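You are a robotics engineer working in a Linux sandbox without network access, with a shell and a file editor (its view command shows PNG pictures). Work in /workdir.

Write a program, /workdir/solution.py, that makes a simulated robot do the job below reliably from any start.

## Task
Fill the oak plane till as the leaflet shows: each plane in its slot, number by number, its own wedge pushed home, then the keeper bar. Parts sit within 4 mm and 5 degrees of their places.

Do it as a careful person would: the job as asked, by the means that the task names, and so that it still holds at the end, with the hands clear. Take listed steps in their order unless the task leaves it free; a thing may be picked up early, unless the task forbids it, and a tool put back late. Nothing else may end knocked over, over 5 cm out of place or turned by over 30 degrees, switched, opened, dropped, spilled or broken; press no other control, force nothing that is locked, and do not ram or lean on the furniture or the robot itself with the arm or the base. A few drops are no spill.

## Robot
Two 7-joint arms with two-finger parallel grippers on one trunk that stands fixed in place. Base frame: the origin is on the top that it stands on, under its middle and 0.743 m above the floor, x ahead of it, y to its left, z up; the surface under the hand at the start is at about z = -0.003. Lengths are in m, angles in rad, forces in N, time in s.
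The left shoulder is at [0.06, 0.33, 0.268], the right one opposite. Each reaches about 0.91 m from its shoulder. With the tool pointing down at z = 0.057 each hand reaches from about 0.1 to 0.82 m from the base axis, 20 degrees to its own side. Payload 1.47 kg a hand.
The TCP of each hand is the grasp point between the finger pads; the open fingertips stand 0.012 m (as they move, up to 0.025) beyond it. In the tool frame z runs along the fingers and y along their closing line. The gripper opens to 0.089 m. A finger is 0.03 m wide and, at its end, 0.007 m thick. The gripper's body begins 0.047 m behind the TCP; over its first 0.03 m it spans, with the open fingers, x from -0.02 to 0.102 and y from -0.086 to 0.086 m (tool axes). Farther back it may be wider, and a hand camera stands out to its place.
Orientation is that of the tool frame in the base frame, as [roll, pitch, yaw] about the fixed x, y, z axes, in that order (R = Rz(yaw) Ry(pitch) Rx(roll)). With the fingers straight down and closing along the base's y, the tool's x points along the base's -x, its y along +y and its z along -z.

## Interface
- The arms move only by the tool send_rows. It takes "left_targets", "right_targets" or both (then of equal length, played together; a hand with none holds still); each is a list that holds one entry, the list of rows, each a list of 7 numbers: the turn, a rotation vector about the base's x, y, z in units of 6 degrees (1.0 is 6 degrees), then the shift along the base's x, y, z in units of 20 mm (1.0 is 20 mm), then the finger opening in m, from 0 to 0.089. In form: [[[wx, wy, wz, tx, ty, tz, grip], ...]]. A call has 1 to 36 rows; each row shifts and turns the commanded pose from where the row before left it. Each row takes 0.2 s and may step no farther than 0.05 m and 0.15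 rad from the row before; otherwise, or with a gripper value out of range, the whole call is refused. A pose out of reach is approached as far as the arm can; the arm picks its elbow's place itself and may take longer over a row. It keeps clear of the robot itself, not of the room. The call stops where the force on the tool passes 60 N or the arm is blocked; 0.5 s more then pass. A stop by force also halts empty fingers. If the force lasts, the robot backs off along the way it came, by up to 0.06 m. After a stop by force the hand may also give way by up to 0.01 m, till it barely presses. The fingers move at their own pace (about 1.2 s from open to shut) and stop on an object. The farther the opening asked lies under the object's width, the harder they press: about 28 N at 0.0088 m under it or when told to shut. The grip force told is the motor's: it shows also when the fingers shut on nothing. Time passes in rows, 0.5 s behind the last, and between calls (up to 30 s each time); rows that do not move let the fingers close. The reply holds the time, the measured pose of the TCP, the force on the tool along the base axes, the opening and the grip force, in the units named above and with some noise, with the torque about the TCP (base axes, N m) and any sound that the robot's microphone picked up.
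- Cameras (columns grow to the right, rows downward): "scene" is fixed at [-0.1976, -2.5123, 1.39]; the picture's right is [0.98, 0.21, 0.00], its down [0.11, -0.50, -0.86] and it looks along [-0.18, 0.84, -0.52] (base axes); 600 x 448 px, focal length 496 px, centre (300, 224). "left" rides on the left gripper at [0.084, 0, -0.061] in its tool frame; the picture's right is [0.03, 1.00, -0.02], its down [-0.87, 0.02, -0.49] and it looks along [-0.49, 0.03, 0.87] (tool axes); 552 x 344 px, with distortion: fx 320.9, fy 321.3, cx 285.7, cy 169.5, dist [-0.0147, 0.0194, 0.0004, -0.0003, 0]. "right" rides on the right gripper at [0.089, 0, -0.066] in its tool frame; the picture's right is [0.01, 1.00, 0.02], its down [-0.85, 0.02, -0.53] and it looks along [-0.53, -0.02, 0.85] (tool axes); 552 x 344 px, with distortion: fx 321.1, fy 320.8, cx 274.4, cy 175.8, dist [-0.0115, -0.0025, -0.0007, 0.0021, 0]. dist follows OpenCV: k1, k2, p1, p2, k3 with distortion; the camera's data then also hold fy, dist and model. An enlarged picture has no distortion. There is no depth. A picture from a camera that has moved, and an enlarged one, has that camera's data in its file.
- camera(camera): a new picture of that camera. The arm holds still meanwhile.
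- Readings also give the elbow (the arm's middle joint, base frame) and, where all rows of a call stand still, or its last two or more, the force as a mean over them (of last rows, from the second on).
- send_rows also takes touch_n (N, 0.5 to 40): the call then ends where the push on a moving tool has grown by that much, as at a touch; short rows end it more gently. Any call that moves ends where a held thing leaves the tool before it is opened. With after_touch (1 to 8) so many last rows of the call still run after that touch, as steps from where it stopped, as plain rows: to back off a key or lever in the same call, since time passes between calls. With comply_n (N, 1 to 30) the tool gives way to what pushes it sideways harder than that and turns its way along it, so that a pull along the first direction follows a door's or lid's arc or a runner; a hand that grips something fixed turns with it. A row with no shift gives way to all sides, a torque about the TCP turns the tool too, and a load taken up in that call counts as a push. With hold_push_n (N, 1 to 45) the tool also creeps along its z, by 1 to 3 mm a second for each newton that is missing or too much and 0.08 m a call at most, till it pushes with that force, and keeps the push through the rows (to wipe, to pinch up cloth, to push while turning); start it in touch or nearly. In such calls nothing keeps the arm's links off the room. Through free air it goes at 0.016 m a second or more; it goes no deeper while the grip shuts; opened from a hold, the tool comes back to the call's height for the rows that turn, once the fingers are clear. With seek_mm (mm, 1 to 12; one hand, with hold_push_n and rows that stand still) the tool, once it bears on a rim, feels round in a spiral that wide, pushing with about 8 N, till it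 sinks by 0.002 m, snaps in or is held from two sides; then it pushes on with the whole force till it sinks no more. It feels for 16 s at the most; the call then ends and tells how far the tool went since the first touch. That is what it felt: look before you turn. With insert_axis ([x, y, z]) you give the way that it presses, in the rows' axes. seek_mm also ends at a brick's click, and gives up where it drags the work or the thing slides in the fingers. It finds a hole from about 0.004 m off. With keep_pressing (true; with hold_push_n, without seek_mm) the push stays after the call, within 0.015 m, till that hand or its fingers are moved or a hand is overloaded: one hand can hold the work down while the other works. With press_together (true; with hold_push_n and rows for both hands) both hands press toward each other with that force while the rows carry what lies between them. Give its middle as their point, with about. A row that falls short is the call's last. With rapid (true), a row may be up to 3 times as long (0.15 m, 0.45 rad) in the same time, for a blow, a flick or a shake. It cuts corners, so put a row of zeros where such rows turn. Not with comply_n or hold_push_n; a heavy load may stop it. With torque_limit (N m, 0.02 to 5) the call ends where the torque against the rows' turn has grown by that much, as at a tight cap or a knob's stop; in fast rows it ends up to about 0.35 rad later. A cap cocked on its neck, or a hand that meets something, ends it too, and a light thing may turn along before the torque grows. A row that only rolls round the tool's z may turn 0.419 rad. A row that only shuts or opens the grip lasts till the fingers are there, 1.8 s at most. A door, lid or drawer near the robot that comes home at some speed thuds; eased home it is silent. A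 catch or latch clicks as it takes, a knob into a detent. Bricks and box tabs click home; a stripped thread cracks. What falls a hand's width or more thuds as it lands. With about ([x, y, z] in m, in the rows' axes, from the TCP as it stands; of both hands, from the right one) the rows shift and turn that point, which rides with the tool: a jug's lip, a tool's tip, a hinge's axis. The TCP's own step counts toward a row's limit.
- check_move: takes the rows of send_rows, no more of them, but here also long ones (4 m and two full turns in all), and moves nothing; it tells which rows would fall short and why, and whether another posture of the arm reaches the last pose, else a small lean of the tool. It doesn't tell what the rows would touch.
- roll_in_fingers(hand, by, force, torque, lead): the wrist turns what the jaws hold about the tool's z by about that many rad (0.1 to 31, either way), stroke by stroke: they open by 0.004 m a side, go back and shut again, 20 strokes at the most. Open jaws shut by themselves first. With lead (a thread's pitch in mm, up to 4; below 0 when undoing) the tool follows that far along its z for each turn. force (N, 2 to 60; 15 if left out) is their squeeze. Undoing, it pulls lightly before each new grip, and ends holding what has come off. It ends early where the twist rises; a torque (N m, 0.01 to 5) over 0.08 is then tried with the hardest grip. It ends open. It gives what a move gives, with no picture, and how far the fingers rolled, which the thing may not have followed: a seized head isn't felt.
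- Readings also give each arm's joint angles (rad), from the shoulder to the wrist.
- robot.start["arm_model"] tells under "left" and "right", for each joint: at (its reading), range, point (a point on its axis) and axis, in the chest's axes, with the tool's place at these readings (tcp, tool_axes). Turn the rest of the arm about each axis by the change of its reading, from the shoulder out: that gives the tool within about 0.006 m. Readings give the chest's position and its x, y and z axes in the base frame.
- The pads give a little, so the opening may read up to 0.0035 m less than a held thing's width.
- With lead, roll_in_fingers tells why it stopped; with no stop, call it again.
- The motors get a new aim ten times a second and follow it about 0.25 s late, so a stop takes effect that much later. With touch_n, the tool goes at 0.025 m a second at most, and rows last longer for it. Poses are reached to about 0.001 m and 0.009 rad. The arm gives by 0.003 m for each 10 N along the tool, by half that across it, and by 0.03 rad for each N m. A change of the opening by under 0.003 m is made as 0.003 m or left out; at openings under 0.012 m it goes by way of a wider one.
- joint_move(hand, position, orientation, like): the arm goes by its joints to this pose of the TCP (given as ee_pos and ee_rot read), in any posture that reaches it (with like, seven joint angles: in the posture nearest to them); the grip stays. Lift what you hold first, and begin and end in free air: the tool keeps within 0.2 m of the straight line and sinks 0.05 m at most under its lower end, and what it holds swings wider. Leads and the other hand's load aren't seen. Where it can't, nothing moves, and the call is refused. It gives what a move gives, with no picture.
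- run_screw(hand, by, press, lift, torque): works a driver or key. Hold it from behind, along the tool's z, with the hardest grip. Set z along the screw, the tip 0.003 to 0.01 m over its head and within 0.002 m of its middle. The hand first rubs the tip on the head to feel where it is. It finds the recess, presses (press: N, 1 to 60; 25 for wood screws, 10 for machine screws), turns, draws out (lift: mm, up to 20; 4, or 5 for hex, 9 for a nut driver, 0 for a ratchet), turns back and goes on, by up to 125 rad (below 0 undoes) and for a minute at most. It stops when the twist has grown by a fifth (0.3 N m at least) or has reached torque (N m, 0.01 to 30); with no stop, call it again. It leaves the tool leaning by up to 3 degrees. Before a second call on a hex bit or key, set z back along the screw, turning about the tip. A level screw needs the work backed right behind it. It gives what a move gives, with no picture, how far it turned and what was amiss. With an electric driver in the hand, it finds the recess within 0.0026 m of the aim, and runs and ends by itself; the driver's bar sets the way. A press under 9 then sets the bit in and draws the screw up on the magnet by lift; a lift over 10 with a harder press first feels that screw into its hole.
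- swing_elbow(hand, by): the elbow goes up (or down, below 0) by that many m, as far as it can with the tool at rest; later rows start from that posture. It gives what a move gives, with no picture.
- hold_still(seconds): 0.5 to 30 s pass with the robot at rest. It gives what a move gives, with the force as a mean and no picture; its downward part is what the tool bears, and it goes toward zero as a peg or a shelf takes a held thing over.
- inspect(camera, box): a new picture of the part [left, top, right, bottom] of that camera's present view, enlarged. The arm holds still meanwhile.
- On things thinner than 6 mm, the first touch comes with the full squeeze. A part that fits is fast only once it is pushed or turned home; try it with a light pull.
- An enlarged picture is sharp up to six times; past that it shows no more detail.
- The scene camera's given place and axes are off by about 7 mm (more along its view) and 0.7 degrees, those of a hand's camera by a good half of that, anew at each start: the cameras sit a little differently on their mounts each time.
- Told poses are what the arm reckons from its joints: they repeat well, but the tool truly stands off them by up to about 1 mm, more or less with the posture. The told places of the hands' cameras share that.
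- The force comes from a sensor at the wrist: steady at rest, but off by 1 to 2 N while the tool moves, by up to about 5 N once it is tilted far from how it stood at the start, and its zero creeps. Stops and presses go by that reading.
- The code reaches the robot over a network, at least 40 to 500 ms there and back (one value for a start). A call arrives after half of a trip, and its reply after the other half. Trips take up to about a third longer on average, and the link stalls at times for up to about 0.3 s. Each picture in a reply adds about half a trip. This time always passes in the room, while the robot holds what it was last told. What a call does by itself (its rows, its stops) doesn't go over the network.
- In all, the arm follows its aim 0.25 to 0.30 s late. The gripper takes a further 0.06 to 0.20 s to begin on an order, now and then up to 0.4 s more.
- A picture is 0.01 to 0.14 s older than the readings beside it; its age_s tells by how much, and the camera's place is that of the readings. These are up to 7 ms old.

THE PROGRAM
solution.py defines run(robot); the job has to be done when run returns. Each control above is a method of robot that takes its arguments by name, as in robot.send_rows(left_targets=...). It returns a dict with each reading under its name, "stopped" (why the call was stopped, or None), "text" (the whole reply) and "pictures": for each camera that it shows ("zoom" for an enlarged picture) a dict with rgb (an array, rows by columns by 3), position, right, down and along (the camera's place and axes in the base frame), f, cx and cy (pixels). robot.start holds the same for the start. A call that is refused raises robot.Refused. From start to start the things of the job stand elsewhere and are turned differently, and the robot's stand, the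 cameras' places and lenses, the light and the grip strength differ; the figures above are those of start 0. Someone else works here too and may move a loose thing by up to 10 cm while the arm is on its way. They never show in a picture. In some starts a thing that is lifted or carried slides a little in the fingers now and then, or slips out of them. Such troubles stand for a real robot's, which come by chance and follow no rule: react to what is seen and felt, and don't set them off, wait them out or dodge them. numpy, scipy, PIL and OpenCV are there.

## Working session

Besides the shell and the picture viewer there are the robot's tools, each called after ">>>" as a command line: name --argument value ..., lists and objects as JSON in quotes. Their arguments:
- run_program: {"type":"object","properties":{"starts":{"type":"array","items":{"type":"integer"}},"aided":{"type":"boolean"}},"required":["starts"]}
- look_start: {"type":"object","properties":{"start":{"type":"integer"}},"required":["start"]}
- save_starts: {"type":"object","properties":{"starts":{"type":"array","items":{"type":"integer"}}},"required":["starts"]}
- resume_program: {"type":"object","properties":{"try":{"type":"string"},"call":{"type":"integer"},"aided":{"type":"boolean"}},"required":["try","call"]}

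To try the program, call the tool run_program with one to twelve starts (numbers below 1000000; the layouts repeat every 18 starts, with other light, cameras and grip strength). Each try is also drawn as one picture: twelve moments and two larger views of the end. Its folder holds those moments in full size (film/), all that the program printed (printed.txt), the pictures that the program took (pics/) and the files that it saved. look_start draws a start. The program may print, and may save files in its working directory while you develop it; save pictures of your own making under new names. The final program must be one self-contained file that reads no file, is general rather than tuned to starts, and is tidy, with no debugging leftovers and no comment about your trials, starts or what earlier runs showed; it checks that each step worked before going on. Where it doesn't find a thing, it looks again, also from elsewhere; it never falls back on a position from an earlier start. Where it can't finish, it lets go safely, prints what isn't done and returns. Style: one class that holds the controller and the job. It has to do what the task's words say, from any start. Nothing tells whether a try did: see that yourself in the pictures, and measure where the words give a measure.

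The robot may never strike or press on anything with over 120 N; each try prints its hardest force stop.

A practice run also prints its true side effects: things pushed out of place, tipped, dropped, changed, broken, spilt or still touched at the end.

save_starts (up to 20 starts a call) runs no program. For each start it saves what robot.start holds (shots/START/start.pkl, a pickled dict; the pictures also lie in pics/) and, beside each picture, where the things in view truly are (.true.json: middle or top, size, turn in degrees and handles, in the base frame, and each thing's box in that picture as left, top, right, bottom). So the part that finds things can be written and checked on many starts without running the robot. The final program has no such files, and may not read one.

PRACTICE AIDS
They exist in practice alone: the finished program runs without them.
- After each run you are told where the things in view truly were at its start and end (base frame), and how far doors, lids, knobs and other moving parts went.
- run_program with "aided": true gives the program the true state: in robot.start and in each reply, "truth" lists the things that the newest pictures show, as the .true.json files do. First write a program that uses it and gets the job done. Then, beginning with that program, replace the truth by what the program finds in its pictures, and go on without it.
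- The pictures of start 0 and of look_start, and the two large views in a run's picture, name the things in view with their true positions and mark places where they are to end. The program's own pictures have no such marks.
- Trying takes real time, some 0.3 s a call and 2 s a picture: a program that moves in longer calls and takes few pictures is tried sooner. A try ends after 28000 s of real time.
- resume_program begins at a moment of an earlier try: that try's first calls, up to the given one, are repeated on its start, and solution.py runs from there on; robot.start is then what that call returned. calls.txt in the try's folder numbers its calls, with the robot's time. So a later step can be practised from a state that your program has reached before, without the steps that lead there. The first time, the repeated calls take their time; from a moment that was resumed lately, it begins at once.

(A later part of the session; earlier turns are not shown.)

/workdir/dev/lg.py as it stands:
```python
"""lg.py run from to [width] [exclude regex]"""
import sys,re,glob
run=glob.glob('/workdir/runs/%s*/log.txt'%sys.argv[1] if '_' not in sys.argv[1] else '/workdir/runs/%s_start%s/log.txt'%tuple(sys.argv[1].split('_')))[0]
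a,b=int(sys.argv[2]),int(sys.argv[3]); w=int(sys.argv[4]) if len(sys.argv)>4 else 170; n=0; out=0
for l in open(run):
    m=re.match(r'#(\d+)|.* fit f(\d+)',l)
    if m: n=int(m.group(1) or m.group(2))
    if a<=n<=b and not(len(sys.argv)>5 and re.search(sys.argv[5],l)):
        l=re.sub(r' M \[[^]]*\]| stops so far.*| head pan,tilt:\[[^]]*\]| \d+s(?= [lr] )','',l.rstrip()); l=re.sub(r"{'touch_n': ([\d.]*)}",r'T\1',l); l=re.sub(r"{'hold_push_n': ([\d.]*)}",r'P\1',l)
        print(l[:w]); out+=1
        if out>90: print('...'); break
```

```bash
cd /workdir && sed -n 331,660p src/f_*.py
```

```text
        part = self.held[hand]
        if part:
            part.pose, self.held[hand] = self.pose_of(part), None
        self.set_fingers(hand, self.gap(hand) + 7 * MM)
        self.glide(hand, moved(self.aims[hand], 0.06 * way_out(self.aims[hand])))

    def can_take(self, taker, part, pose, grip, giving):
        """Whether a hand can take a part at a pose from the other arm at the joint angles giving, and go on with it."""
        giver, grasp, body = other_hand(taker), pose @ grip.pose, self.body(taker, grip.opening)
        with self.supposing(giver, giving):
            legs = (self.stance(taker, grasp, body, [part])
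                    and self.route(taker, self.joints(taker), moved(grasp, 0.08 * way_out(grasp)), body))
            last = legs and self.line(taker, legs[-1].joints, grasp, body, [part])
        with self.supposing(giver, self.posture(giver, self.parking(giver)[0])):
            return last and last.joints[5] > 1.5 * LEAST_WRIST_BEND and self.way_on(taker, last.joints, part, grip)

    def meetings(self, giver, part, grip):
        """Poses of a held part in mid air, near and low ones first, each with a grip for the other hand.

        Grips with which that hand can put the part in come first.
        """
        here, taker = self.middle_of(part), other_hand(giver)
        spots = itertools.product((0.3, 0.38, 0.46), np.arange(-0.3, 0.45, 0.1), self.top + np.array([0.12, 0.19, 0.26]))
        spots = sorted(spots, key=lambda spot: norm(spot - here) + spot[2])
        others = list(itertools.islice(self.partners(part, grip), 40))
        direct = [other for other in others if self.reachable_place(taker, part, other)]
        for some, spot, yaw in itertools.product((direct[:10], others[::3]), spots, (0, 180, 35, -35, 145, -145)):
            for roll in {other.roll for other in some}:
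                slant = turn([-(grip.roll / 2 if abs(grip.roll) == 90 else 1.5 * roll) * DEG, 0, 0])
                pose = level(spot, yaw * DEG) @ frame(rotation=slant) @ frame(-part.shape.middle)
                giving = self.stance(giver, pose @ inverse(part.in_hand), self.present_body(giver))
                taking = giving and next((other for other in some if other.roll == roll
                                          and self.can_take(taker, part, pose, other, giving.joints)), None)
                if taking:
                    yield pose, taking

    def hand_over(self, giver, grip):
        """Passes a part that lay on its side to the other hand; gives that hand and its grip."""
        part, taker = self.held[giver], other_hand(giver)
        for pose, other in self.meetings(giver, part, grip):
            self.park(taker)
            self.set_fingers(taker, other.opening)
            grasp = pose @ other.pose
            if self.go(giver, pose @ inverse(part.in_hand)) and self.go(taker, moved(grasp, 0.08 * way_out(grasp))):
                self.measure_in_hand(giver, [self.shoot(hand, self.outline_of(part)) for hand in HANDS])
                self.close_on(taker, part, other)
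                self.let_go(giver)
                self.park(giver)
                return taker, other
        raise RuntimeError(f"the hands can't meet to turn the {part.name}")

    def free_spots(self, hand, part, margin):
        """Upright poses of a part on bare mat, with a margin around it, those handiest for this arm first."""
        handy = (np.array([0.42, self.arms[hand].point[0, 1]]) + self.middle_of(part)[:2]) / 2
        grid = sorted(itertools.product(np.arange(0.18, 0.66, 0.04), np.arange(-0.6, 0.7, 0.04)),
                      key=lambda spot: norm(spot - handy))
        around = np.array(list(itertools.product(np.linspace(-0.5, 0.5, 9), (-0.5, 0, 0.5), (0,))))
        around = around * (part.shape.size + 2 * margin)
        yaws = sorted(np.arange(-180, 180, 30) * DEG, key=lambda yaw: abs(wrap(yaw - heading(self.pose_of(part)))))
        for spot, yaw in itertools.product(grid, yaws):
            pose = level([*spot, self.top], yaw)
            points = apply(pose, around)
            if self.room(as_spheres(points + 0.01 * UP), [part]).min() > 0.012 and self.bare(points):
                yield pose @ frame(part.shape.middle * [-1, -1, 0])

    def set_down(self, hand):
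        """Puts the held part on the mat, if possible where this hand can take it anew with a good grip."""
        part = self.held[hand]
        self.park(other_hand(hand))
        body, grip = self.body(hand, min(self.gap(hand) + 8 * MM, WIDE_OPEN)), inverse(part.in_hand)
        wanted = [good for good in self.grips(part)
                  if good.final and not good.cost and (self.places(part)[0] @ good.pose)[2, 2] < -0.96]
        roll = np.arctan2(-grip[1, 2], -grip[2, 2]) / DEG
        face, = self.rests(part, Record(rolls=(roll,), pitches=(0,), heights=(0,)))
        for margin, choosy in ((0.04, True), (0.015, True), (0.04, False), (0.015, False)):
            for upright in self.free_spots(hand, part, margin):
                pose = moved(upright, -self.top * UP) @ frame([0, -face[1, :3] @ part.shape.middle, 0]) @ face
                if (self.stance(hand, pose @ grip, body, [part])
                        and (not choosy or any(self.stance(hand, upright @ good.pose, body, [part]) for good in wanted))
                        and self.go(hand, moved(pose @ grip, 0.045 * UP))):
                    self.glide(hand, moved(pose @ grip, -0.01 * UP), 0.004, touch_n=6)
                    self.let_go(hand)
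                    part.pose = pose
                    if 10 < roll % 90 < 80:
                        self.forget(part)
                    return
        raise RuntimeError(f"there is no place to set the {part.name} down")

    def fetch(self, part):
        """Brings a part over its place with a grip that can put it in; gives the hand that holds it."""
        for attempt in range(3):
            if part.pose is None:
                self.find_again(part, attempt)
            plan = self.pick(part)
            hand, grip = plan.hand, plan.grip
            while grip.roll and not grip.loose:
                hand, grip = self.hand_over(hand, grip)
            target = self.reachable_place(hand, part, grip)
            over = target and self.hovering(part, target.place) @ inverse(part.in_hand)
            if target and any(self.go(hand, moved(over, extra * UP)) for extra in (0, -0.009, 0.013)):
                return hand
            self.set_down(hand)
        raise RuntimeError(f"no grip on the {part.name} leads to its place")

    # ------------------------------------------------------------ putting in

    def watch(self, hand, part):
        """Aims a free hand's camera at a part's place from that hand's side."""
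        distance, aside, tilt = VIEWS[part.kind]
        point = apply(self.places(part)[0], part.shape.middle) - self.way_in(part) / 2
        side = np.sign(self.arms[hand].point[0, 1])
        self.aim_camera(hand, point, distance, heading(self.till.pose) / DEG - side * (90 + aside), tilt)

    def shoot_place(self, hand, part):
        points = apply(self.places(part)[0], part.shape.points)
        if self.held[hand] is None:
            points = np.vstack([points, points - self.way_in(part) + HOVER * UP])
        return self.shoot(hand, points, 0.02)

    def measure_place(self, part, views):
        """Measures the till anew, for a wedge also its plane, and ties the views to what was measured."""
        holder = self.planes[part.index] if part.kind == "wedge" else self.till
        self.measure(self.till, views, (2, 2, 0.2, 0, 0, 0.5))
        if holder is not self.till:
            self.measure(holder, views, (1, 0.4, 0.1, 0, 0, 0.2))
        for view in views:
            self.register(view, holder)

    def sight(self, hand, part):
        """Measures a held part against its place with both cameras, and gives that place."""
        views = [self.shoot_place(side, part) for side in HANDS]
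        self.measure_place(part, views)
        self.measure_in_hand(hand, views)
        return self.place_like(part, self.pose_of(part))

    def seat(self, hand, part):
        """Lowers a plane or the keeper into its place; where it catches, tries a little to the side."""
        way = self.way_in(part)
        for along, across in ((0, 0), (0, 0), (2.5, 0), (-2.5, 0), (0, 2), (0, -2)):
            goal = self.sight(hand, part) @ frame([along * MM, across * MM, 0]) @ inverse(part.in_hand)
            self.glide(hand, moved(goal, -way), touch_n=8)
            self.glide(hand, moved(goal, 0.2 * way), 0.004, touch_n=8)
            if self.short_of(part) > 4 * MM:
                self.sight(hand, part)
            if self.short_of(part) < 4 * MM:
                return
            self.move(hand, moved(goal, -1.3 * way))
        raise RuntimeError(f"the {part.name} won't go into its place")

    def enter(self, hand, wedge):
        """Feels a wedge's tip into the mortise: once in, it slides on or holds against a light pull.

        Gives the tool's pose at which the wedge will be home.
        """
        def line_up(across, off_bed):
            place = self.sight(hand, wedge) @ frame([0, across * MM, 0])
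            home = place @ inverse(wedge.in_hand)
            goal = moved(home, off_bed * MM * place[:3, 2] - self.way_in(wedge))
            self.send(hand, [*between(self.aims[hand], goal, 0.012)[1:], goal, goal, goal])
            return home, goal, place[:3, 0]

        mouth = self.outline_of(self.planes[wedge.index])[:, 2].max()
        line_up(0, 4.5)
        for offsets in ((0, 4.5), (1.3, 4.5), (-1.3, 4.5), (0, 7.5), (0, 1.5), (2.6, 4.5), (-2.6, 4.5)):
            home, outside, axis = line_up(*offsets)
            unloaded, inside = self.force(hand), moved(outside, 0.3 * (home - outside)[:3, 3])
            stopped = self.glide(hand, inside, 0.0015, touch_n=6)
            if stopped and self.outline_of(wedge)[:, 2].min() < mouth - 2 * MM:
                stopped = self.glide(hand, inside, 0.0015, touch_n=14)
            if not stopped:
                with suppress(RuntimeError):
                    self.sight(hand, wedge)
                    if self.is_in(wedge, (HOME_DEPTH - 5) * self.unit):
                        return home
            for back in (moved(self.aims[hand], -0.004 * axis), moved(outside, 0.003 * UP)):
                stuck = self.send(hand, [*between(self.aims[hand], back, 0.004)[1:], back, back, back], touch_n=12)
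                if stuck or (self.force(hand) - unloaded) @ axis > 1:
                    return home
        raise RuntimeError(f"the {wedge.name} won't enter its mortise")

    def push(self, hand, wedge, home, limit):
        """Pushes a wedge down its bed in stages, until it stands firm at the tool's pose home or at a limit (N).

        The arm bends aside under the load, which would cant and jam the wedge. Each stage steers it
        back against the bed, with a side force of at most a quarter of the load.
        """
        axis, *sides = self.places(wedge)[0][:3, :3].T
        command, bend, sliding = self.aims[hand], np.zeros(3), 0.0
        for _ in range(20):
            away = (self.tool(hand) - home)[:3, 3]
            short, load = -away @ axis, max(-self.force(hand) @ axis, 0)
            sliding = load if short > 3 * MM else sliding
            if short < -4 * MM or load > np.clip(sliding + 8, 18, limit):
                break
            least, most = (GIVE * (sides @ self.force(hand) + share * load) for share in (-0.25, 0.25))
            bend += np.clip((0, -MM) - sides @ away, least, most) @ sides
            step = np.clip(min(short - 4 * MM, (limit - load) * 3 * GIVE), 2 * MM, 15 * MM)
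            self.aims[hand], command = command, moved(home, ((command - home)[:3, 3] @ axis + step) * axis + bend)
            if self.glide(hand, command, 0.002, touch_n=min(limit + 5 - load, 40)):
                command = moved(self.tool(hand), -self.force(hand) * GIVE)
                break
        self.aims[hand] = command
        self.glide(hand, self.tool(hand), 0.004)

    def press(self, hand, wedge):
        """Presses a tight wedge home with the shut fingers on its head; tells whether the hand got at it."""
        place = self.places(wedge)[0]
        axis, head = place[:3, 0], np.array([0, 0, HEAD_RADIUS * self.unit])
        self.set_fingers(hand, 0)
        for lean, yaw in itertools.product((10, 0, 20), (np.pi, 0)):
            rotation = place[:3, :3] @ turn([0, -BED_ANGLE - lean * DEG, 0]) @ pointing(yaw)
            touching, home = (frame(apply(pose, head) - rotation[:, 2] * (fingertip(0) + head[2]), rotation)
                              for pose in (wedge.pose, place))
            if self.stance(hand, home, self.body(hand, 0), [wedge]) and self.go(hand, moved(touching, -0.012 * axis)):
                self.glide(hand, moved(touching, 0.004 * axis), 0.002, touch_n=4)
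                self.push(hand, wedge, home, 46)
                self.glide(hand, moved(self.aims[hand], 0.015 * (UP - axis)))
                return True
        return False

    def inspect_place(self, hand, part):
        """Takes a part's pose from a picture of its place if it is there or on its way in, else forgets it."""
        view = self.shoot_place(hand, part)
        self.measure_place(part, [view])
        place, way = self.places(part)[0], self.way_in(part)
        shares = np.arange(0, 0.95, 0.07) if part.kind == "wedge" else (0, 0.35, 0.7)
        spread = (2, 0.3, 0.7, 0, 0.7, 0.2) if part.kind == "wedge" else (1.5, 0.4, 3, 0.3, 2, 0.2)
        found = max((self.fit(part, moved(place, -share * way), [view], spread, place @ frame(part.shape.middle))
                     for share in shares), key=lambda found: found.share)
        if found.share > SEEN[part.kind]:
            part.pose = found.pose
        else:
            self.forget(part)

    def put_in(self, part):
        """Fetches a part and puts it into its place while the other hand watches."""
        hand = self.fetch(part)
        self.watch(other_hand(hand), part)
        if part.kind == "wedge":
            self.push(hand, part, self.enter(hand, part), 36)
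        else:
            self.seat(hand, part)
        self.let_go(hand)
        self.inspect_place(other_hand(hand), part)

    def install(self, part, attempt):
        """Brings a part into its place, and sees that it sits there."""
        entered = (HOME_DEPTH if part.kind == "wedge" else 2.5) * self.unit
        if part.pose is None:
            self.find_again(part, attempt)
        if not self.is_in(part, entered):
            self.put_in(part)
        for hand in HANDS if part.kind == "wedge" else ():
            if part.pose is not None and self.is_in(part, entered) and self.short_of(part) > 1.5 * MM:
                self.park(other_hand(hand))
                if self.press(hand, part):
                    self.watch(hand, part)
                    self.inspect_place(hand, part)
        if part.pose is None or not self.is_in(part):
            self.forget(part)
            raise RuntimeError(f"the {part.name} doesn't sit in its place")
        if part.kind == "plane":
            part.pose = self.places(part)[0]
        part.done = True

    # ------------------------------------------------------------ the job

    def empty_hands(self):
        for hand in HANDS:
            if self.held[hand]:
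                self.set_down(hand)
            elif not self.openings[hand]:
                self.let_go(hand)

    def persist(self, step):
        """Tries a step until it works, each time with empty hands."""
        for attempt in range(ATTEMPTS):
            try:
                self.empty_hands()
                if attempt > 2:
                    self.stand_clear(attempt)
                step(attempt)
                return True
            except (RuntimeError, self.robot.Refused) as trouble:
                print(f"Trouble: {trouble}.")
        return False

    def missing(self):
        return [part for part in self.parts if not part.done]

    def install_next(self, attempt):
        if self.till.near is not None:
            self.find_till_again(attempt)
        for part in self.missing()[:1]:
            self.install(part, attempt)
            if not self.missing():
                self.check_till()

    def stand_clear(self, attempt):
        for hand in HANDS[::(-1) ** attempt]:
            self.park(hand)

    def lower_and_let_go(self):
        """The last resort for a part that finds no place: lowers it until it is borne."""
        for hand in filter(self.held.get, HANDS):
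            with suppress(RuntimeError, self.robot.Refused):
                self.glide(hand, moved(self.aims[hand], -CEILING * UP), touch_n=6)
                self.let_go(hand)

    def run(self):
        going = self.persist(self.survey)
        for _ in range(2 * len(self.parts)):
            going = going and self.missing() and self.persist(self.install_next)
        if not self.persist(self.stand_clear):
            self.lower_and_let_go()
            self.persist(self.stand_clear)
        names = [part.name for part in self.missing()]
        print("Not in place: " + ", ".join(names) + "." if names else "The till is filled.")


def run(robot):
    TillFiller(robot).run()
```

```bash
cd /workdir && cat dev/log.py dev/stress.py dev/build.py dev/off.py dev/t31.py | head -330
```

```text
import pickle,time,sys,traceback
np.set_printoptions(precision=1,suppress=True,linewidth=220)
import builtins,re
LOG=open('log.txt','w',buffering=1)
def log(*a): LOG.write(re.sub(r'\[ ','[',re.sub(r' +',' ',' '.join(map(str,a)))).replace(', ',',')+'\n')
def print(*a): log('!!',*a); builtins.print('#%d'%CUR[0].robot.n,*a)
CUR=[None]
NAMES={'oak plane till':'oak till','leaflet':'paper leaflet','keeper bar':'oak keeper'}
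def extra(rep): return [f'{q}:{v}' for q,v in rep.items() if not re.match('left_|right_|chest|stopped|text|clock|pictures|truth|(left|right) joints allow',q)]
def stop(rep): return 'STOP '+re.sub(r'stopped in |\(\w+ hand\)|; the commanded pose.*','',rep['stopped']).replace('the force on the tool changed by as much as was asked','touch')[:200] if rep['stopped'] else ''
def where(k=2):
    f=sys._getframe(2); n=[]
    while f and len(n)<k:
        if f.f_code.co_name not in('send','glide','follow','move','travel','run','<module>','call','<lambda>','<listcomp>','<genexpr>') and f.f_code.co_name not in n: n.append(f.f_code.co_name)
        f=f.f_back
    return '<'.join(n)
def six(T): return np.r_[T[:3,3]*1e3,Rotation.from_matrix(T[:3,:3]).as_euler('xyz',degrees=True)]
class Spy:
    def __init__(s,r): s.r=r; s.start=r.start; s.Refused=r.Refused; s.n=0; s.truth={}; s.note(r.start)
    def note(s,rep):
        for o in rep.get('truth',[]):
            name=NAMES.get(o['name'],o['name']); p=s.truth.get(name)
            if p and 'centre' in p and 'centre' in o and (np.abs(np.subtract(p['centre'],o['centre'])).max()>.0015 or p.get('tilt')!=o.get('tilt')): log('  TRUE' if any(t and t.name==name for t in s.f.held.values()) else '  MOVED',name,o['centre'],o.get('yaw'),o.get('tilt'),o['foot_top_z'],'by',np.subtract(o['centre'],p['centre'])*1e3)
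            s.truth[name]=dict(o,n=s.n)
    def __getattr__(s,k):
        def call(**a):
            try: rep=getattr(s.r,k)(**a)
            except s.Refused as e: s.n+=1; log('#%d'%s.n,k,'REFUSED',e); raise
            s.n+=1
            if k=='send_rows':
                h='left' if 'left_targets' in a else 'right'
                log('#%d %.0fs'%(s.n,rep['clock']),h[0],where(),len(a[h+'_targets'][0]),{q:round(float(v)) for q,v in a.items() if 'targets' not in q and 'axis' not in q} or '',np.array(rep[h+'_ee_pos'])*1e3,np.degrees(rep[h+'_ee_rot']),'F',rep[h+'_contact_force'],'M',rep[h+'_wrist_torque'],'g %.1f %.0f'%(rep[h+'_gripper_width']*1e3,rep[h+'_grip_force']),stop(rep),*extra(rep))
            elif k=='joint_move': log('#%d %.0fs'%(s.n,rep['clock']),a['hand'][0],'swing',where(),np.array(rep[a['hand']+'_ee_pos'])*1e3,'dq %.2f'%abs(np.subtract(rep[a['hand']+'_joint angles'],a['like'])).max(),'F',rep[a['hand']+'_contact_force'],'g %.1f'%(rep[a['hand']+'_gripper_width']*1e3),stop(rep),*extra(rep))
            elif k not in('camera','inspect'): log('#%d'%s.n,k,rep['stopped'])
            s.note(rep); return rep
        return call
class Logged(TillFiller):
    def __init__(s,robot): super().__init__(Spy(robot)); s.robot.f=s; CUR[0]=s; s.fits=[]
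    def shoot(s,*a,**k):
        v=super().shoot(*a,**k); v.n=s.robot.n; s.fits=[]; return v
    def state(s):
        return dict(errors=s.camera_errors,scale=s.scale,top=s.top,walls=s.walls,poses={t.name:t.pose for t in s.things},in_hand={t.name:t.in_hand for t in s.things},done={t.name:t.done for t in s.things},near={t.name:t.near for t in s.things},
                    held={h:t and t.name for h,t in s.held.items()},mounts=s.mounts,readings={k:v for k,v in s.readings.items() if k not in('pictures','text','truth')},truth=dict(s.robot.truth),openings=dict(s.openings),tried={t.name:list(t.tried) for t in s.things},tight={t.name:t.tight for t in s.things},aims=dict(s.aims))
    def keep(s,name,views,state=None,**k):
        pack=[dict({q:x for q,x in vars(v).items() if q in('focal','centre','told','hand','fingers','n')},jpg=cv2.imencode('.jpg',v.image.round().astype(np.uint8),[cv2.IMWRITE_JPEG_QUALITY,97,cv2.IMWRITE_JPEG_SAMPLING_FACTOR,cv2.IMWRITE_JPEG_SAMPLING_FACTOR_444])[1]) for v in views]
        pickle.dump(dict(views=pack,state=state or s.state(),**k),open(name+'.pkl','wb'))
    def error(s,thing,pose):
        o=s.robot.truth.get(thing.name)
        if not o or pose is None: return ''
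        return 'ERR%s %s %.1f'%('' if o['n']==s.robot.n else '(old)',(apply(pose,thing.shape.middle)-o['centre'])@level([0,0,0],heading(pose))[:3,:3]*1e3,(heading(pose)/DEG-o.get('yaw',0)-90*(thing.kind in('till','leaflet'))-180*(thing.kind in('plane','wedge'))+(90 if thing.kind=='keeper' else 180))%(180 if thing.kind=='keeper' else 360)-(90 if thing.kind=='keeper' else 180))
    def fit(s,thing,guess,views,spread,pivot=None,*a,**k):
        r=super().fit(thing,guess,views,spread,pivot,*a,**k); s.fits.append((r,thing,guess,views,spread,pivot,a,k)); return r
    def show(s,tag,state,pose=None):
        if not s.fits: return
        r,thing,guess,views,spread,pivot,a,k=max([f for f in s.fits if f[1] is s.fits[-1][1]],key=lambda f:f[0].share+(pose is not None and np.allclose(f[0].pose,pose,atol=2e-4)))
        name='f%04d_%s'%(views[-1].n,thing.name.replace(' ','_'))
        log('   fit',name,tag,'share %.2f of %.0f'%(r.share,r.amount),'change',six(inverse(guess@frame(thing.shape.middle))@r.pose@frame(thing.shape.middle)),s.error(thing,r.pose))
        s.keep(name,views,state,thing=thing.name,guess=guess,spread=spread,pivot=pivot,result=r.pose,args=(a,k),tag=tag,truth=dict(s.robot.truth)); s.fits=[]
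    def measure(s,*a,**k):
        st=s.state(); s.fits=[]
        try: return super().measure(*a,**k)
        finally: s.show(where(1),st)
    def register(s,view,thing):
        T=view.told; super().register(view,thing); M=thing.pose@frame(thing.shape.middle); log('    reg',view.hand[0],six(inverse(M)@view.told@inverse(T)@M),'%.2f of %.0f'%(s.fits[-1][0].share,s.fits[-1][0].amount)); s.fits=[]
    def measure_in_hand(s,hand,views):
        st=s.state(); part=s.held[hand]; s.fits=[]
        try: return super().measure_in_hand(hand,views)
        finally: s.show('in_hand',st,s.pose_of(part))
    def inspect_place(s,hand,part):
        super().inspect_place(hand,part); s.show('seat',s.state())
        if part.pose is not None: log('   off place',six(inverse(s.place_like(part,part.pose)@frame(part.shape.middle))@part.pose@frame(part.shape.middle)))
    def best_find(s,thing,views,*a,**k):
        r=super().best_find(thing,views,*a,**k)
        log('   find',thing.name,' '.join('%.2f'%c.score for c in s.last_candidates),r and '-> %.2f (%.2f of %.0f; %.2f) %s %s'%(r.score,r.share,r.amount,r.tint,six(r.pose@np.diag([1/norm(r.pose[:3,0])]*3+[1])),s.error(thing,r.pose)))
        return r
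    def candidates(s,*a,**k):
        s.last_candidates=super().candidates(*a,**k); return s.last_candidates
    def find_parts(s,parts,views,*a,**k):
        s.keep('v%04d_%s'%(s.robot.n,parts[0].name.replace(' ','_') if parts else ''),views,parts=[p.name for p in parts],args=(a,k)); return super().find_parts(parts,views,*a,**k)
    def calibrate_on_till(s,a,b):
        s.keep('c%04d'%s.robot.n,a+b); r=super().calibrate_on_till(a,b)
        log('   calibrated %.2f scale %.4f top %.1f'%(r,s.scale,s.top*1e3),*[six(e) for e in s.camera_errors.values()],s.error(s.till,s.till.pose),'walls',[round((s.till.pose[:3,3]@w[:3]-w[3])*1e3) for w in s.walls]); return r
    def overview(s,*a):
        v=super().overview(*a); s.keep('o%04d'%s.robot.n,v+s.first_views); return v
    def install(s,part,*a):
        log('==',part.name,*a,'#%d'%s.robot.n); s.keep('s%04d'%s.robot.n,[]); return super().install(part,*a)
    def plan_pick(s,*a):
        r=super().plan_pick(*a); log('   grip',*((r.hand,r.grip.what,'open %.0f cost %.1f'%((r.grip.opening-r.grip.width)*1e3,r.cost)) if r else ['NONE'])); return r
    def find_fallen(s,part,views):
        s.keep('v%04d_fallen_%s'%(s.robot.n,part.name.replace(' ','_')),views,parts=[part.name]); t=time.time(); super().find_fallen(part,views); o=s.robot.truth.get(part.name,{})
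        log('   fallen %.0fs'%(time.time()-t),part.pose is not None and six(part.pose@frame(part.shape.middle)),'true',o.get('centre'),o.get('yaw'),o.get('tilt'),o.get('foot_top_z'))
def run(robot):
    pickle.dump(robot.start,open('start.pkl','wb')); f=Logged(robot)
    try: f.run()
    except Exception: log(traceback.format_exc()); raise
    builtins.print('calls',f.robot.n,'clock %.0f'%f.readings['clock'])
def print(*a): log('!!',*a)
class Stress(Logged):
    def pick(s,part):
        plan=super().pick(part); hand=plan.hand
        if part.name in s.dropped or plan.hold: return plan
        s.dropped.add(part.name); r=s.rng
        for k in range(30):
            P=s.pose_of(part)@frame(part.shape.middle); a=r.uniform(0,6.3)
            Q=moved(P,[*(r.uniform(0,.04)*np.array([np.cos(a),np.sin(a)])),r.uniform(0,.06)])@frame(rotation=turn(r.uniform(-1,1,3)*[28,8,15]*DEG))
            goal=Q@inverse(P)@s.tool(hand); body=np.vstack([s.present_body(hand),s.body(hand,s.gap(hand)+.01)])
            leg=s.line(hand,s.joints(hand),goal,body,[part])
            if leg and leg.room.min()>.001: break
        else: goal=s.aims[hand]
        s.glide(hand,goal); log('DROP',part.name); s.forget(part); s.held[hand]=None
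        s.set_fingers(hand,s.gap(hand)+.01); s.set_fingers(hand,0)
        raise RuntimeError('dropped')
    def run(s):
        s.dropped=set(); s.rng=np.random.default_rng(int(abs(s.tool('left')[:3,3].sum()+s.mounts['left'][0,3])*1e6)+SEED); out=[]
        assert s.persist(s.survey)
        for _ in range(16):
            if not s.missing(): break
            part=s.missing()[0]; n=s.robot.n; s.last_attempt=0
            ok=s.persist(s.install_next); out.append('%s%s:%d+%d%s'%(part.colour[:3],part.kind[0],n,s.robot.n-n,' FAIL' if not ok else '' if s.last_attempt<2 else ' x%d'%s.last_attempt))
            if not ok:
                if any(s.held.values()): s.lower_and_let_go()
                s.parts=[p for p in s.parts if p is not part and not(part.kind=='plane' and p.colour==part.colour)]
        builtins.print(*out,sep=', ')
    def install(s,part,attempt): s.last_attempt=attempt; return super().install(part,attempt)
SEED=1
def run(robot):
    pickle.dump(robot.start,open('start.pkl','wb')); f=Stress(robot)
    try: f.run()
    except Exception: log(traceback.format_exc()); raise
import glob,sys
s=''.join(open(f).read() for f in sorted(glob.glob('/workdir/src/*.py')))
for f in sys.argv[1:]: s+='\n\n'+open(f'/workdir/dev/{f}.py').read()
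open('/workdir/solution.py','w').write(s); compile(s,'solution.py','exec'); print(len(s.splitlines()),'lines')
import sys,glob,os,pickle,time,json
os.environ['OMP_NUM_THREADS']='1';os.environ['OPENBLAS_NUM_THREADS']='1'
exec(''.join(open(f).read() for f in sorted(glob.glob('/workdir/src/*.py'))))
cv2.setNumThreads(1)
np.set_printoptions(precision=2,suppress=True,linewidth=200)
def loadview(f):
    d=pickle.load(open(f,'rb')); c=d['pic']
    focal=np.array([c['f'],c.get('fy',c['f'])],np.float32);centre=np.array([c['cx'],c['cy']],np.float32)-.5
    K=np.array([[focal[0],0,centre[0]],[0,focal[1],centre[1]],[0,0,1.]]); im=c['rgb'].astype(np.float32)
    if 'dist' in c:
        m=cv2.initUndistortRectifyMap(K,np.array(c['dist']),None,K,im.shape[1::-1],cv2.CV_32FC1); im=cv2.remap(im,*m,cv2.INTER_CUBIC,borderMode=cv2.BORDER_REPLICATE).clip(0,255)
    told=frame(c['position'],Rotation.from_matrix(np.array([c['right'],c['down'],c['along']]).T).as_matrix())
    return Record(name=os.path.basename(f)[:-4],image=cv2.GaussianBlur(im,(0,0),.7),focal=focal,centre=centre,told=told,hand=d['hand'],tool=frame(*d['pose']),truth=d['truth'],opening=d['last'][d['hand']+'_gripper_width'],last=d['last'])
def draw(placed,name=None,cols=3,sc=1):
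    ims={}
    for v,m,T,occ in placed:
        if id(v) not in ims: ims[id(v)]=cv2.resize((255*(v.image[...,::-1]/255.)**.75).astype(np.uint8)[:344],None,fx=sc,fy=sc,interpolation=cv2.INTER_CUBIC)
        for a,b in (project(v,apply(T,visible_edges(v,m,T,occ)))+.5)*sc-.5: cv2.line(ims[id(v)],tuple((a*16).astype(int)),tuple(((a+b)*8).astype(int)),(255,255,0),1,cv2.LINE_AA,4)
    L=[i[::-1,::-1] for i in ims.values()]
    if name: save(L,name,cols)
    return L
def save(L,name,cols=3):
    L=L+[L[0]*0]*(-len(L)%cols)
    cv2.imwrite(name,np.vstack([np.hstack(L[i:i+cols]) for i in range(0,len(L),cols)]))
def truth(T):
    s=(T['oak plane till']['size'][0]+T['oak plane till']['size'][1]+T['keeper bar']['size'][0]+T['red plane']['size'][0])/.9832
    z0=np.mean([T[n]['centre'][2]-.034*s for n in T if n.endswith('plane') and n.split()[0] in COLOURS]+[T['oak plane till']['centre'][2]-.056*s,T['oak plane till']['foot_top_z'][0],T['oak plane till']['foot_top_z'][1]-.112*s,T['keeper bar']['centre'][2]-.007*s]*3)
    P={}
    for n,o in T.items():
        if 'yaw' not in o: continue
        c=np.array(o['centre']);a=o['yaw']*DEG
        if n=='oak plane till': P['till']=level([*c[:2],z0],a+np.pi/2)
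        elif n=='leaflet': P[n]=level([*c[:2],z0],a+np.pi/2)@frame([-.0965,0,0])
        elif n.endswith('plane'): P[n]=level([*c[:2],z0],a+np.pi)
        elif n.endswith('wedge'): P[n]=level([*c[:2],c[2]-.0112*s],a+np.pi)@frame([-.0485*s,0,0])
        else: P[n]=level([*c[:2],z0],a)
    P['oak till']=P['till'];P['paper leaflet']=P.get('leaflet');P['oak keeper']=P['keeper bar']
    return s,z0,P
def offline(st):
    f=TillFiller(Record(start=pickle.load(open(f'/workdir/shots/{st}/start.pkl','rb'))))
    V={os.path.basename(p)[:-4]:loadview(p) for p in glob.glob(f'/workdir/data/{st}/*.pkl')}
    for v in V.values(): v.fingers=[(v.told@inverse(f.mounts[v.hand]),v.opening)]
    return f,V
def pmap(fn,items):
    import multiprocessing as mp
    with mp.get_context('fork').Pool(2) as p: return p.map(fn,items,1)
def calibrated(st):
    f,V=offline(st); c=pickle.load(open('/workdir/dev/cal18.pkl','rb'))[st]; s,z0,P=truth(V['r4'].truth)
    f.camera_errors=c['errors']; f.set_scale(s); f.top=z0
    return f,V,P
class Fake:
    Refused=ValueError
    def __init__(s,f): s.f=f; s.start=f.robot.start; s.rep=dict(s.start); s.width=0
    def put(s,h,T,q,w=None):
        s.rep=dict(s.rep); s.rep.update({h+'_ee_pos':T[:3,3],h+'_ee_rot':Rotation.from_matrix(T[:3,:3]).as_euler('xyz'),h+'_joint angles':q,'stopped':None})
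        if w is not None: s.rep[h+'_gripper_width']=w or s.width
        return s.rep
    def joint_move(s,hand,position,orientation,like): return s.put(hand,frame(position,Rotation.from_euler('xyz',orientation).as_matrix()),np.array(like))
    def send_rows(s,**k):
        h='left' if 'left_targets' in k else 'right'; T=s.f.tool(h); q=s.f.joints(h)
        for row in k[h+'_targets'][0]:
            assert norm(row[:3])*6*DEG<=.15 and norm(row[3:6])<=2.5,row
            T=frame(T[:3,3]+np.array(row[3:6])*.02,turn(np.array(row[:3])*6*DEG)@T[:3,:3]); q=s.f.track(h,q,[T])[0]
        return s.put(h,T,q,row[6])
def world(st):
    f,V,P=calibrated(st); f.walls=pickle.load(open('/workdir/dev/walls.pkl','rb'))[st]; f.robot=Fake(f)
    for t in f.things: t.pose=P.get(t.name)
    return f
def unpack_views(d):
    out=[]
    for p in d['views']:
        p=dict(p); im=cv2.imdecode(p.pop('jpg'),1).astype(np.float32); out.append(Record(image=im,**p))
        if 'fingers' not in p: out[-1].fingers=[(p['tool'],p['opening'])]
    return out
def restore(path):
    d=pickle.load(open(path,'rb')); S=d['state']
    f=TillFiller(Record(start=pickle.load(open('/workdir/shots/0/start.pkl','rb'))))
    f.camera_errors=dict(S['errors']); f.set_scale(S['scale']); f.top=S['top']; f.walls=S['walls']; f.mounts=S['mounts']; f.readings=S['readings']
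    by={t.name:t for t in f.things}
    for n,t in by.items(): t.pose=S['poses'].get(n); t.in_hand=S['in_hand'].get(n); t.done=S['done'].get(n)
    f.held={h:n and by[n] for h,n in S['held'].items()}
    return f,unpack_views(d),d,by
def load(p,mats=True):
    f,views,d,by=restore(p); f.robot=Fake(f); f.robot.rep=dict(f.readings); S=d['state']; f.aims=S['aims']; f.openings=S['openings']; folder=os.path.dirname(p); n=int(os.path.basename(p)[1:5])
    for t in f.things: t.near=S['near'].get(t.name)
    if mats:
        first=unpack_views(pickle.load(open(sorted(glob.glob(folder+'/o00*.pkl'))[0],'rb')))[:7]; later={}
        for q in sorted(glob.glob(folder+'/v0*.pkl')):
            if int(os.path.basename(q)[1:5])<=n:
                for v in unpack_views(pickle.load(open(q,'rb'))):
                    if v.n>first[-1].n: later[v.n]=v
        f.mat_views=[prepare_search(v) for v in first+list(later.values())[-13:]]
    return f,views,d,by
"""offline: find_fallen, then fetch with the fake robot"""
from off import *
import io,traceback
def six(T): return np.r_[T[:3,3]*1e3,Rotation.from_matrix(T[:3,:3]).as_euler('xyz',degrees=True)].round()
def one(p):
    out=[p[8:]]; f,views,d,by=load(p); part=by[d['parts'][0]]; t0=time.time(); cache='/tmp/pose_'+p[8:].replace('/','_')
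    def say(*a): out.append('  %.0fs '%(time.time()-t0)+' '.join(map(str,a)))
    if os.path.exists(cache): part.pose=pickle.load(open(cache,'rb'))
    else: f.find_fallen(part,[prepare_search(v) for v in views]); pickle.dump(part.pose,open(cache,'wb'))
    o=d['state']['truth'].get(part.name,{}); say(six(part.pose@frame(part.shape.middle)),o.get('centre'),o.get('tilt'))
    f.shoot=f.measure=f.measure_in_hand=lambda *a,**k:None
    def again(part,a): raise RuntimeError('look again')
    f.find_again=again
    def close_on(h,pt,g): say('close',h,g.what,'cost %.1f'%g.cost,six(f.pose_of(pt)@g.entry)); f.robot.width=g.width; return TillFiller.close_on(f,h,pt,g)
    def stroke(h,pt,s):
        r=TillFiller.stroke_for(f,h,pt,s)
        if r: say('stroke',h,(s*1e3).round(),six(r[0]),r[1:])
        return r
    def sd(h): TillFiller.set_down(f,h); say('set down',part.pose is not None and six(part.pose))
    f.close_on=close_on; f.stroke_for=stroke; f.set_down=sd
    sr=f.robot.send_rows
    def rows(**k):
        r=sr(**k); return dict(r,stopped='touch') if k.get('touch_n')==4 and 'True' in out[-1] else r
    f.robot.send_rows=rows
    for k in range(2):
        try: say('over',f.fetch(part)); break
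        except RuntimeError as e:
            say(e,part.near); break
        except Exception: say(traceback.format_exc()); break
    return '\n'.join(out)
import re
for r in pmap(one,[q for a in sys.argv[1:] for q in glob.glob('../runs/%s_start%s/v%04d*.pkl'%(*a.split('_')[:2],int(a.split('_')[2])))]): print(re.sub(' +',' ',r))
```

```bash
cd /workdir && python3 dev/lg.py 042_13 236 310 170 | head -120
```

```text
 fit f0237_orange_plane in_hand share 0.77 of 49 change [-0.9 -2. 0.6 0.5 0.6 0.2] ERR [-0.8 -1.5 1.8] -0.4
#238 r close_on<hand_over 7 [262.8 158.3 171.2] [130.9 21.3 122.4] F [0.3,-0.7,-0.9] g 40.3 0
#239 r close_on<hand_over 4 T6 [278.6 181.6 142.6] [130.9 21.3 122.3] F [0.3,-0.4,-0.1] g 40.3 0
#240 r set_fingers<close_on 1 [278.5 181.2 142.5] [131.5 21.7 122.8] F [0.1,-1.1,-0.6] g 27.6 28
 TRUE orange plane [0.3,0.199,0.114] -35.0 42 [0.077,0.151] by [1. 0. 1.]
#241 l set_fingers<let_go 1 [346.9 179.3 123.6] [134.1 -10.5 -24.3] F [0.3,-0.1,-0.5] g 79.9 0
 TRUE orange plane [0.3,0.2,0.114] -36.0 44 [0.078,0.15] by [0. 1. 0.]
#242 l let_go<hand_over 5 [370.7 214.6 165.4] [134.1 -10.5 -24.2] F [0.3,0.1,-0.5] g 79.9 0
#243 l swing swing_to<go [269.7 429.3 479.9] dq 0.00 F [0.1,-0.4,0.4] g 79.9
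#244 r go<fetch 4 [278.7 181.5 194.1] [131.2 21.3 122.4] F [0.6,-0.5,-4.3] g 26.9 27
 TRUE orange plane [0.3,0.2,0.166] -36.0 44 [0.13,0.202] by [0. 0. 52.]
#245 r go<fetch 30 [351.3 53.2 194.3] [-179.4 29.7 -3.9] F [0.5,-0.7,-3.4] g 26.9 28
 TRUE orange plane [0.345,0.055,0.155] 175.0 1 [0.117,0.192] by [45. -145. -11.]
#246 r go<fetch 4 [351.1 52.7 144.7] [-179.4 30.1 -3.9] F [0.4,-0.7,-3.5] g 26.9 28
 TRUE orange plane [0.344,0.054,0.105] 175.0 1 [0.068,0.142] by [-1. -1. -50.]
#247 l swing swing_to<go [349.5 163.3 299.4] dq 0.03 F [0.0,0.0,0.2] g 79.9
#248 l go<aim_camera 4 [349.1 163.3 247. ] [-180. 18.1 85.5] F [0.0,-0.3,0.2] g 79.9 0
#249 l set_fingers<aim_camera 1 [349.2 163.3 247.1] [179.9 18.1 85.5] F [-0.2,-0.3,0.1] g 88.8 0
 fit f0251_oak_till measure_place share 0.76 of 146 change [0.5 0.2 0.1 0. 0. 0.1] ERR [0.4 0.5 -1.4] 0.7
 reg l [-0. -0. -0. 0. -0. 0.] 0.79 of 123
 reg r [0.5 0.5 -0.6 0. -0. 0.1] 0.78 of 24
 fit f0251_orange_plane in_hand share 0.67 of 86 change [-0.6 0.5 -0.6 0.3 0.3 -0.2] ERR [-0.8 0.5 -0.3] -0.7
#252 r seat<put_in 2 T8 [351.6 52.7 123.6] [-179.3 29.6 -3.7] F [0.5,-0.9,-3.1] g 26.9 28
 TRUE orange plane [0.345,0.054,0.084] 176.0 2 [0.046,0.122] by [1. 0. -21.]
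#253 r seat<put_in 10 T8 [351.5 53. 91.8] [-179.5 30.1 -3.7] F [0.3,-0.6,-3.1] g 26.9 28 STOP row 10 : touch
 TRUE orange plane [0.345,0.054,0.052] 176.0 1 [0.016,0.089] by [0. 0. -32.]
#254 r set_fingers<let_go 1 [351.3 53. 91.8] [-179.4 29.6 -3.6] F [0.5,-0.6,0.4] g 33.6 0
 MOVED orange plane [0.345,0.055,0.052] 176.0 0 [0.016,0.089] by [0. 1. 0.]
#255 r let_go<put_in 5 [352.2 52.1 151.7] [-179.4 29.6 -3.7] F [0.6,-0.7,-0.3] g 33.6 0
 fit f0256_oak_till measure_place share 0.81 of 163 change [-0.1 0. 0.1 0. 0. -0. ] ERR [0.3 0.6 -1.3] 0.6
 reg l [-0. 0. -0.1 0.1 -0.1 0. ] 0.80 of 161
 fit f0256_orange_plane seat share 0.77 of 62 change [0.2 0.2 -11. -0.1 0.5 0. ] ERR [-0.8 -0.1 -0.8] -0.4
 off place [0.2 0.2 0.3 -0.1 0.5 0. ]
== cream plane 0 #256
#257 r swing swing_to<go [269.7 -495.1 479.8] dq 0.00 F [0.3,-0.3,0.2] g 33.6
 grip left (0,0,24,3,0) open 12 cost 0.2
#258 l set_fingers<pick 1 [349.2 163.3 247.1] [179.9 18.1 85.5] F [-0.1,-0.2,0.2] g 43.7 0
#259 l swing swing_to<pick [328. 500.2 246.9] dq 0.02 F [-0.1,-0.3,0.4] g 43.7
#260 l pick<fetch 8 [328. 499.9 163.8] [-179.9 -0.1 48. ] F [-0.3,-0.1,0.4] g 43.7 0
 fit f0261_cream_plane pick share 0.77 of 35 change [-1. -0.1 0.2 0. 0. 0.2] ERR [-1.6 0.6 -0.8] -0.0
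#262 l close_on<pick 8 [327.9 498.5 104.4] [-179.9 -0.1 48. ] F [0.0,0.0,0.5] g 43.7 0
#263 l close_on<pick 4 T6 [327.5 498.7 64. ] [-179.9 -0.1 48. ] F [0.0,-0.1,0.5] g 43.7 0
#264 l set_fingers<close_on 1 [327.4 498.7 64.3] [180. -0.2 48. ] F [-1.1,-0.4,3.5] g 31.9 28
#265 l pick<fetch 4 [327.2 498.4 104.8] [-179.9 -0.1 48. ] F [-0.1,0.1,-3.2] g 31.9 28
 TRUE cream plane [0.329,0.5,0.07] -132.0 0 [0.033,0.107] by [0. 0. 40.]
#266 l pick<fetch 5 [369.8 493.4 136.9] [-171.8 5.1 53.3] F [0.2,0.2,-2.9] g 31.9 28
 TRUE cream plane [0.365,0.495,0.103] -127.0 10 [0.055,0.151] by [36. -5. 33.]
DROP cream plane
#267 l set_fingers<pick 1 [369.6 493.5 136.5] [-171.5 5.4 53.3] F [-0.1,0.3,0.2] g 41.5 0
 MOVED cream plane [0.36,0.502,0.03] -122.0 0 [-0.007,0.066] by [-5. 7. -73.]
#268 l set_fingers<pick 1 [369.8 493.5 136.3] [-171.5 5.4 53.3] F [-0.1,0.2,0.3] g 0.0 22
!! Trouble: dropped.
#269 l set_fingers<let_go 1 [369.8 493.5 136.3] [-171.4 5.4 53.3] F [0.0,0.2,0.4] g 7.9 0
#270 l let_go<empty_hands 5 [376.6 487.4 195.9] [-171.5 5.4 53.3] F [0.1,0.2,0.6] g 7.9 0
== cream plane 1 #270
#271 l go<aim_camera 18 [361.4 491.3 223.2] [179.8 -13.5 90.2] F [-0.5,0.5,0.5] g 7.9 0
#272 l set_fingers<aim_camera 1 [361.1 491.6 223.2] [179.7 -13.9 90.2] F [-0.2,0.5,0.5] g 88.3 0
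#274 l swing swing_to<go [361.5 391.4 222.6] dq 0.03 F [-0.3,0.6,1.0] g 88.3
#275 l go<aim_camera 3 [361.3 392.4 196.9] [179.9 -41.8 90.2] F [-0.4,0.5,1.0] g 88.3 0
#277 l swing swing_to<go [404.9 496.5 219.4] dq 0.01 F [-0.2,-0.5,0.6] g 88.3
 fit f0278_red_plane check_neighbours share 0.75 of 218 change [0.8 -0.6 -0.2 0. 0. 0.3] ERR [0.2 0. -1.1] 0.0
 find cream plane 0.97 0.96 0.84 0.83 0.81 -> 0.97 (0.69 of 221; 0.60) [360.8 502.4 -7.4 0. 0. -121.7] ERR [-0.8 0.4 -0.9] -179.7
 find cream plane 0.97 0.96 0.85 0.82 0.81 -> 0.97 (0.70 of 222; 0.60) [360.7 502.7 -7.7 -0.1 0.4 -121.8] ERR [-0.7 0.3 -1.2] -179.8
 fallen 28s [360.8 502.4 29.1 0. 0. -121.7] true [0.36,0.502,0.03] -122.0 0 [-0.007,0.066]
 grip left (24,0,24,0,0) open 14 cost 2.1
#279 l set_fingers<pick 1 [404.8 496.2 219.3] [-179.8 -1.8 0. ] F [-0.1,-0.2,0.7] g 46.3 0
#280 l swing swing_to<pick [347.4 480.2 219.4] dq 0.01 F [0.0,-0.4,0.9] g 46.3
#281 l pick<fetch 6 [347.2 480.3 163.8] [-180. 0. 58.2] F [-0.1,-0.3,0.7] g 46.3 0
 fit f0282_cream_plane pick share 0.69 of 32 change [-1.4 -0.4 0. 0. 0. -0. ] ERR [-2.2 0. -0.8] -179.7
#283 l close_on<pick 8 [347.9 481.2 104.4] [-180. 0. 58.2] F [0.0,0.2,0.8] g 46.3 0
#284 l close_on<pick 4 T6 [347.8 481.8 63.8] [-180. 0. 58.2] F [0.1,-0.2,0.5] g 46.3 0
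#285 l set_fingers<close_on 1 [347.8 481.7 64.1] [-180. -0.1 58.2] F [-0.6,-1.0,0.5] g 31.9 28
#286 l pick<fetch 4 [347.7 481.9 104.1] [-180. 0.1 58.2] F [0.0,0.1,-2.9] g 31.9 28
 TRUE cream plane [0.36,0.501,0.07] -122.0 0 [0.033,0.106] by [0. 0. 40.]
#287 l go<fetch 7 [347.7 481.4 164.7] [-180. 0.1 58.2] F [0.0,0.1,-3.1] g 31.9 28
 TRUE cream plane [0.36,0.501,0.13] -122.0 0 [0.093,0.167] by [0. 0. 60.]
#288 l go<fetch 35 [368.1 -0.5 164.4] [-179.9 0. 175.8] F [-0.4,0.1,-3.2] g 32.4 28
 MOVED orange plane [0.361,0.042,0.052] 170.0 0 [0.016,0.089] by [16. -13. 0.]
 TRUE cream plane [0.345,0.001,0.129] -4.0 2 [0.089,0.168] by [-15. -500. -1.]
 MOVED oak till [0.346,-0.025,0.053] -100.0 0 [-0.007,0.113] by [11. -11. 0.]
#289 l go<fetch 3 [366.3 1. 140.2] [-179.9 0. 175.9] F [0.0,0.1,-2.8] g 32.4 28
 TRUE cream plane [0.344,0.003,0.105] -4.0 2 [0.065,0.144] by [-1. 2. -24.]
#290 r swing swing_to<go [332.9 -102.1 299.6] dq 0.04 F [0.3,-0.8,-0.1] g 33.6
#291 r go<aim_camera 4 [333.2 -102.5 240.8] [179.9 16.3 -94.4] F [0.0,-0.8,-0.1] g 33.6 0
#292 r set_fingers<aim_camera 1 [333.3 -102.6 241.3] [-180. 16.3 -94.4] F [0.1,-0.7,0.0] g 88.8 0
 fit f0294_oak_till measure_place share 0.79 of 201 change [11.2 -10.4 0.4 0. 0. -5.7] ERR [-0.3 0.2 -0.9] -0.1
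 reg l [0.3 0.1 -0.2 -0. -0. -0. ] 0.79 of 126
 reg r [-0.1 -0.2 0. -0. -0. 0. ] 0.79 of 82
 fit f0294_cream_plane in_hand share 0.58 of 96 change [3.2 -0.1 -1.4 0.1 -1.7 0. ] ERR [-0.1 -0.7 -0.8] 180.0
#295 l seat<put_in 3 T8 [376.1 -13.4 119.5] [-179.7 -1.9 169.8] F [-0.4,-0.2,-3.1] g 32.4 28
 TRUE cream plane [0.352,-0.01,0.085] -10.0 0 [0.048,0.122] by [8. -13. -20.]
...
```

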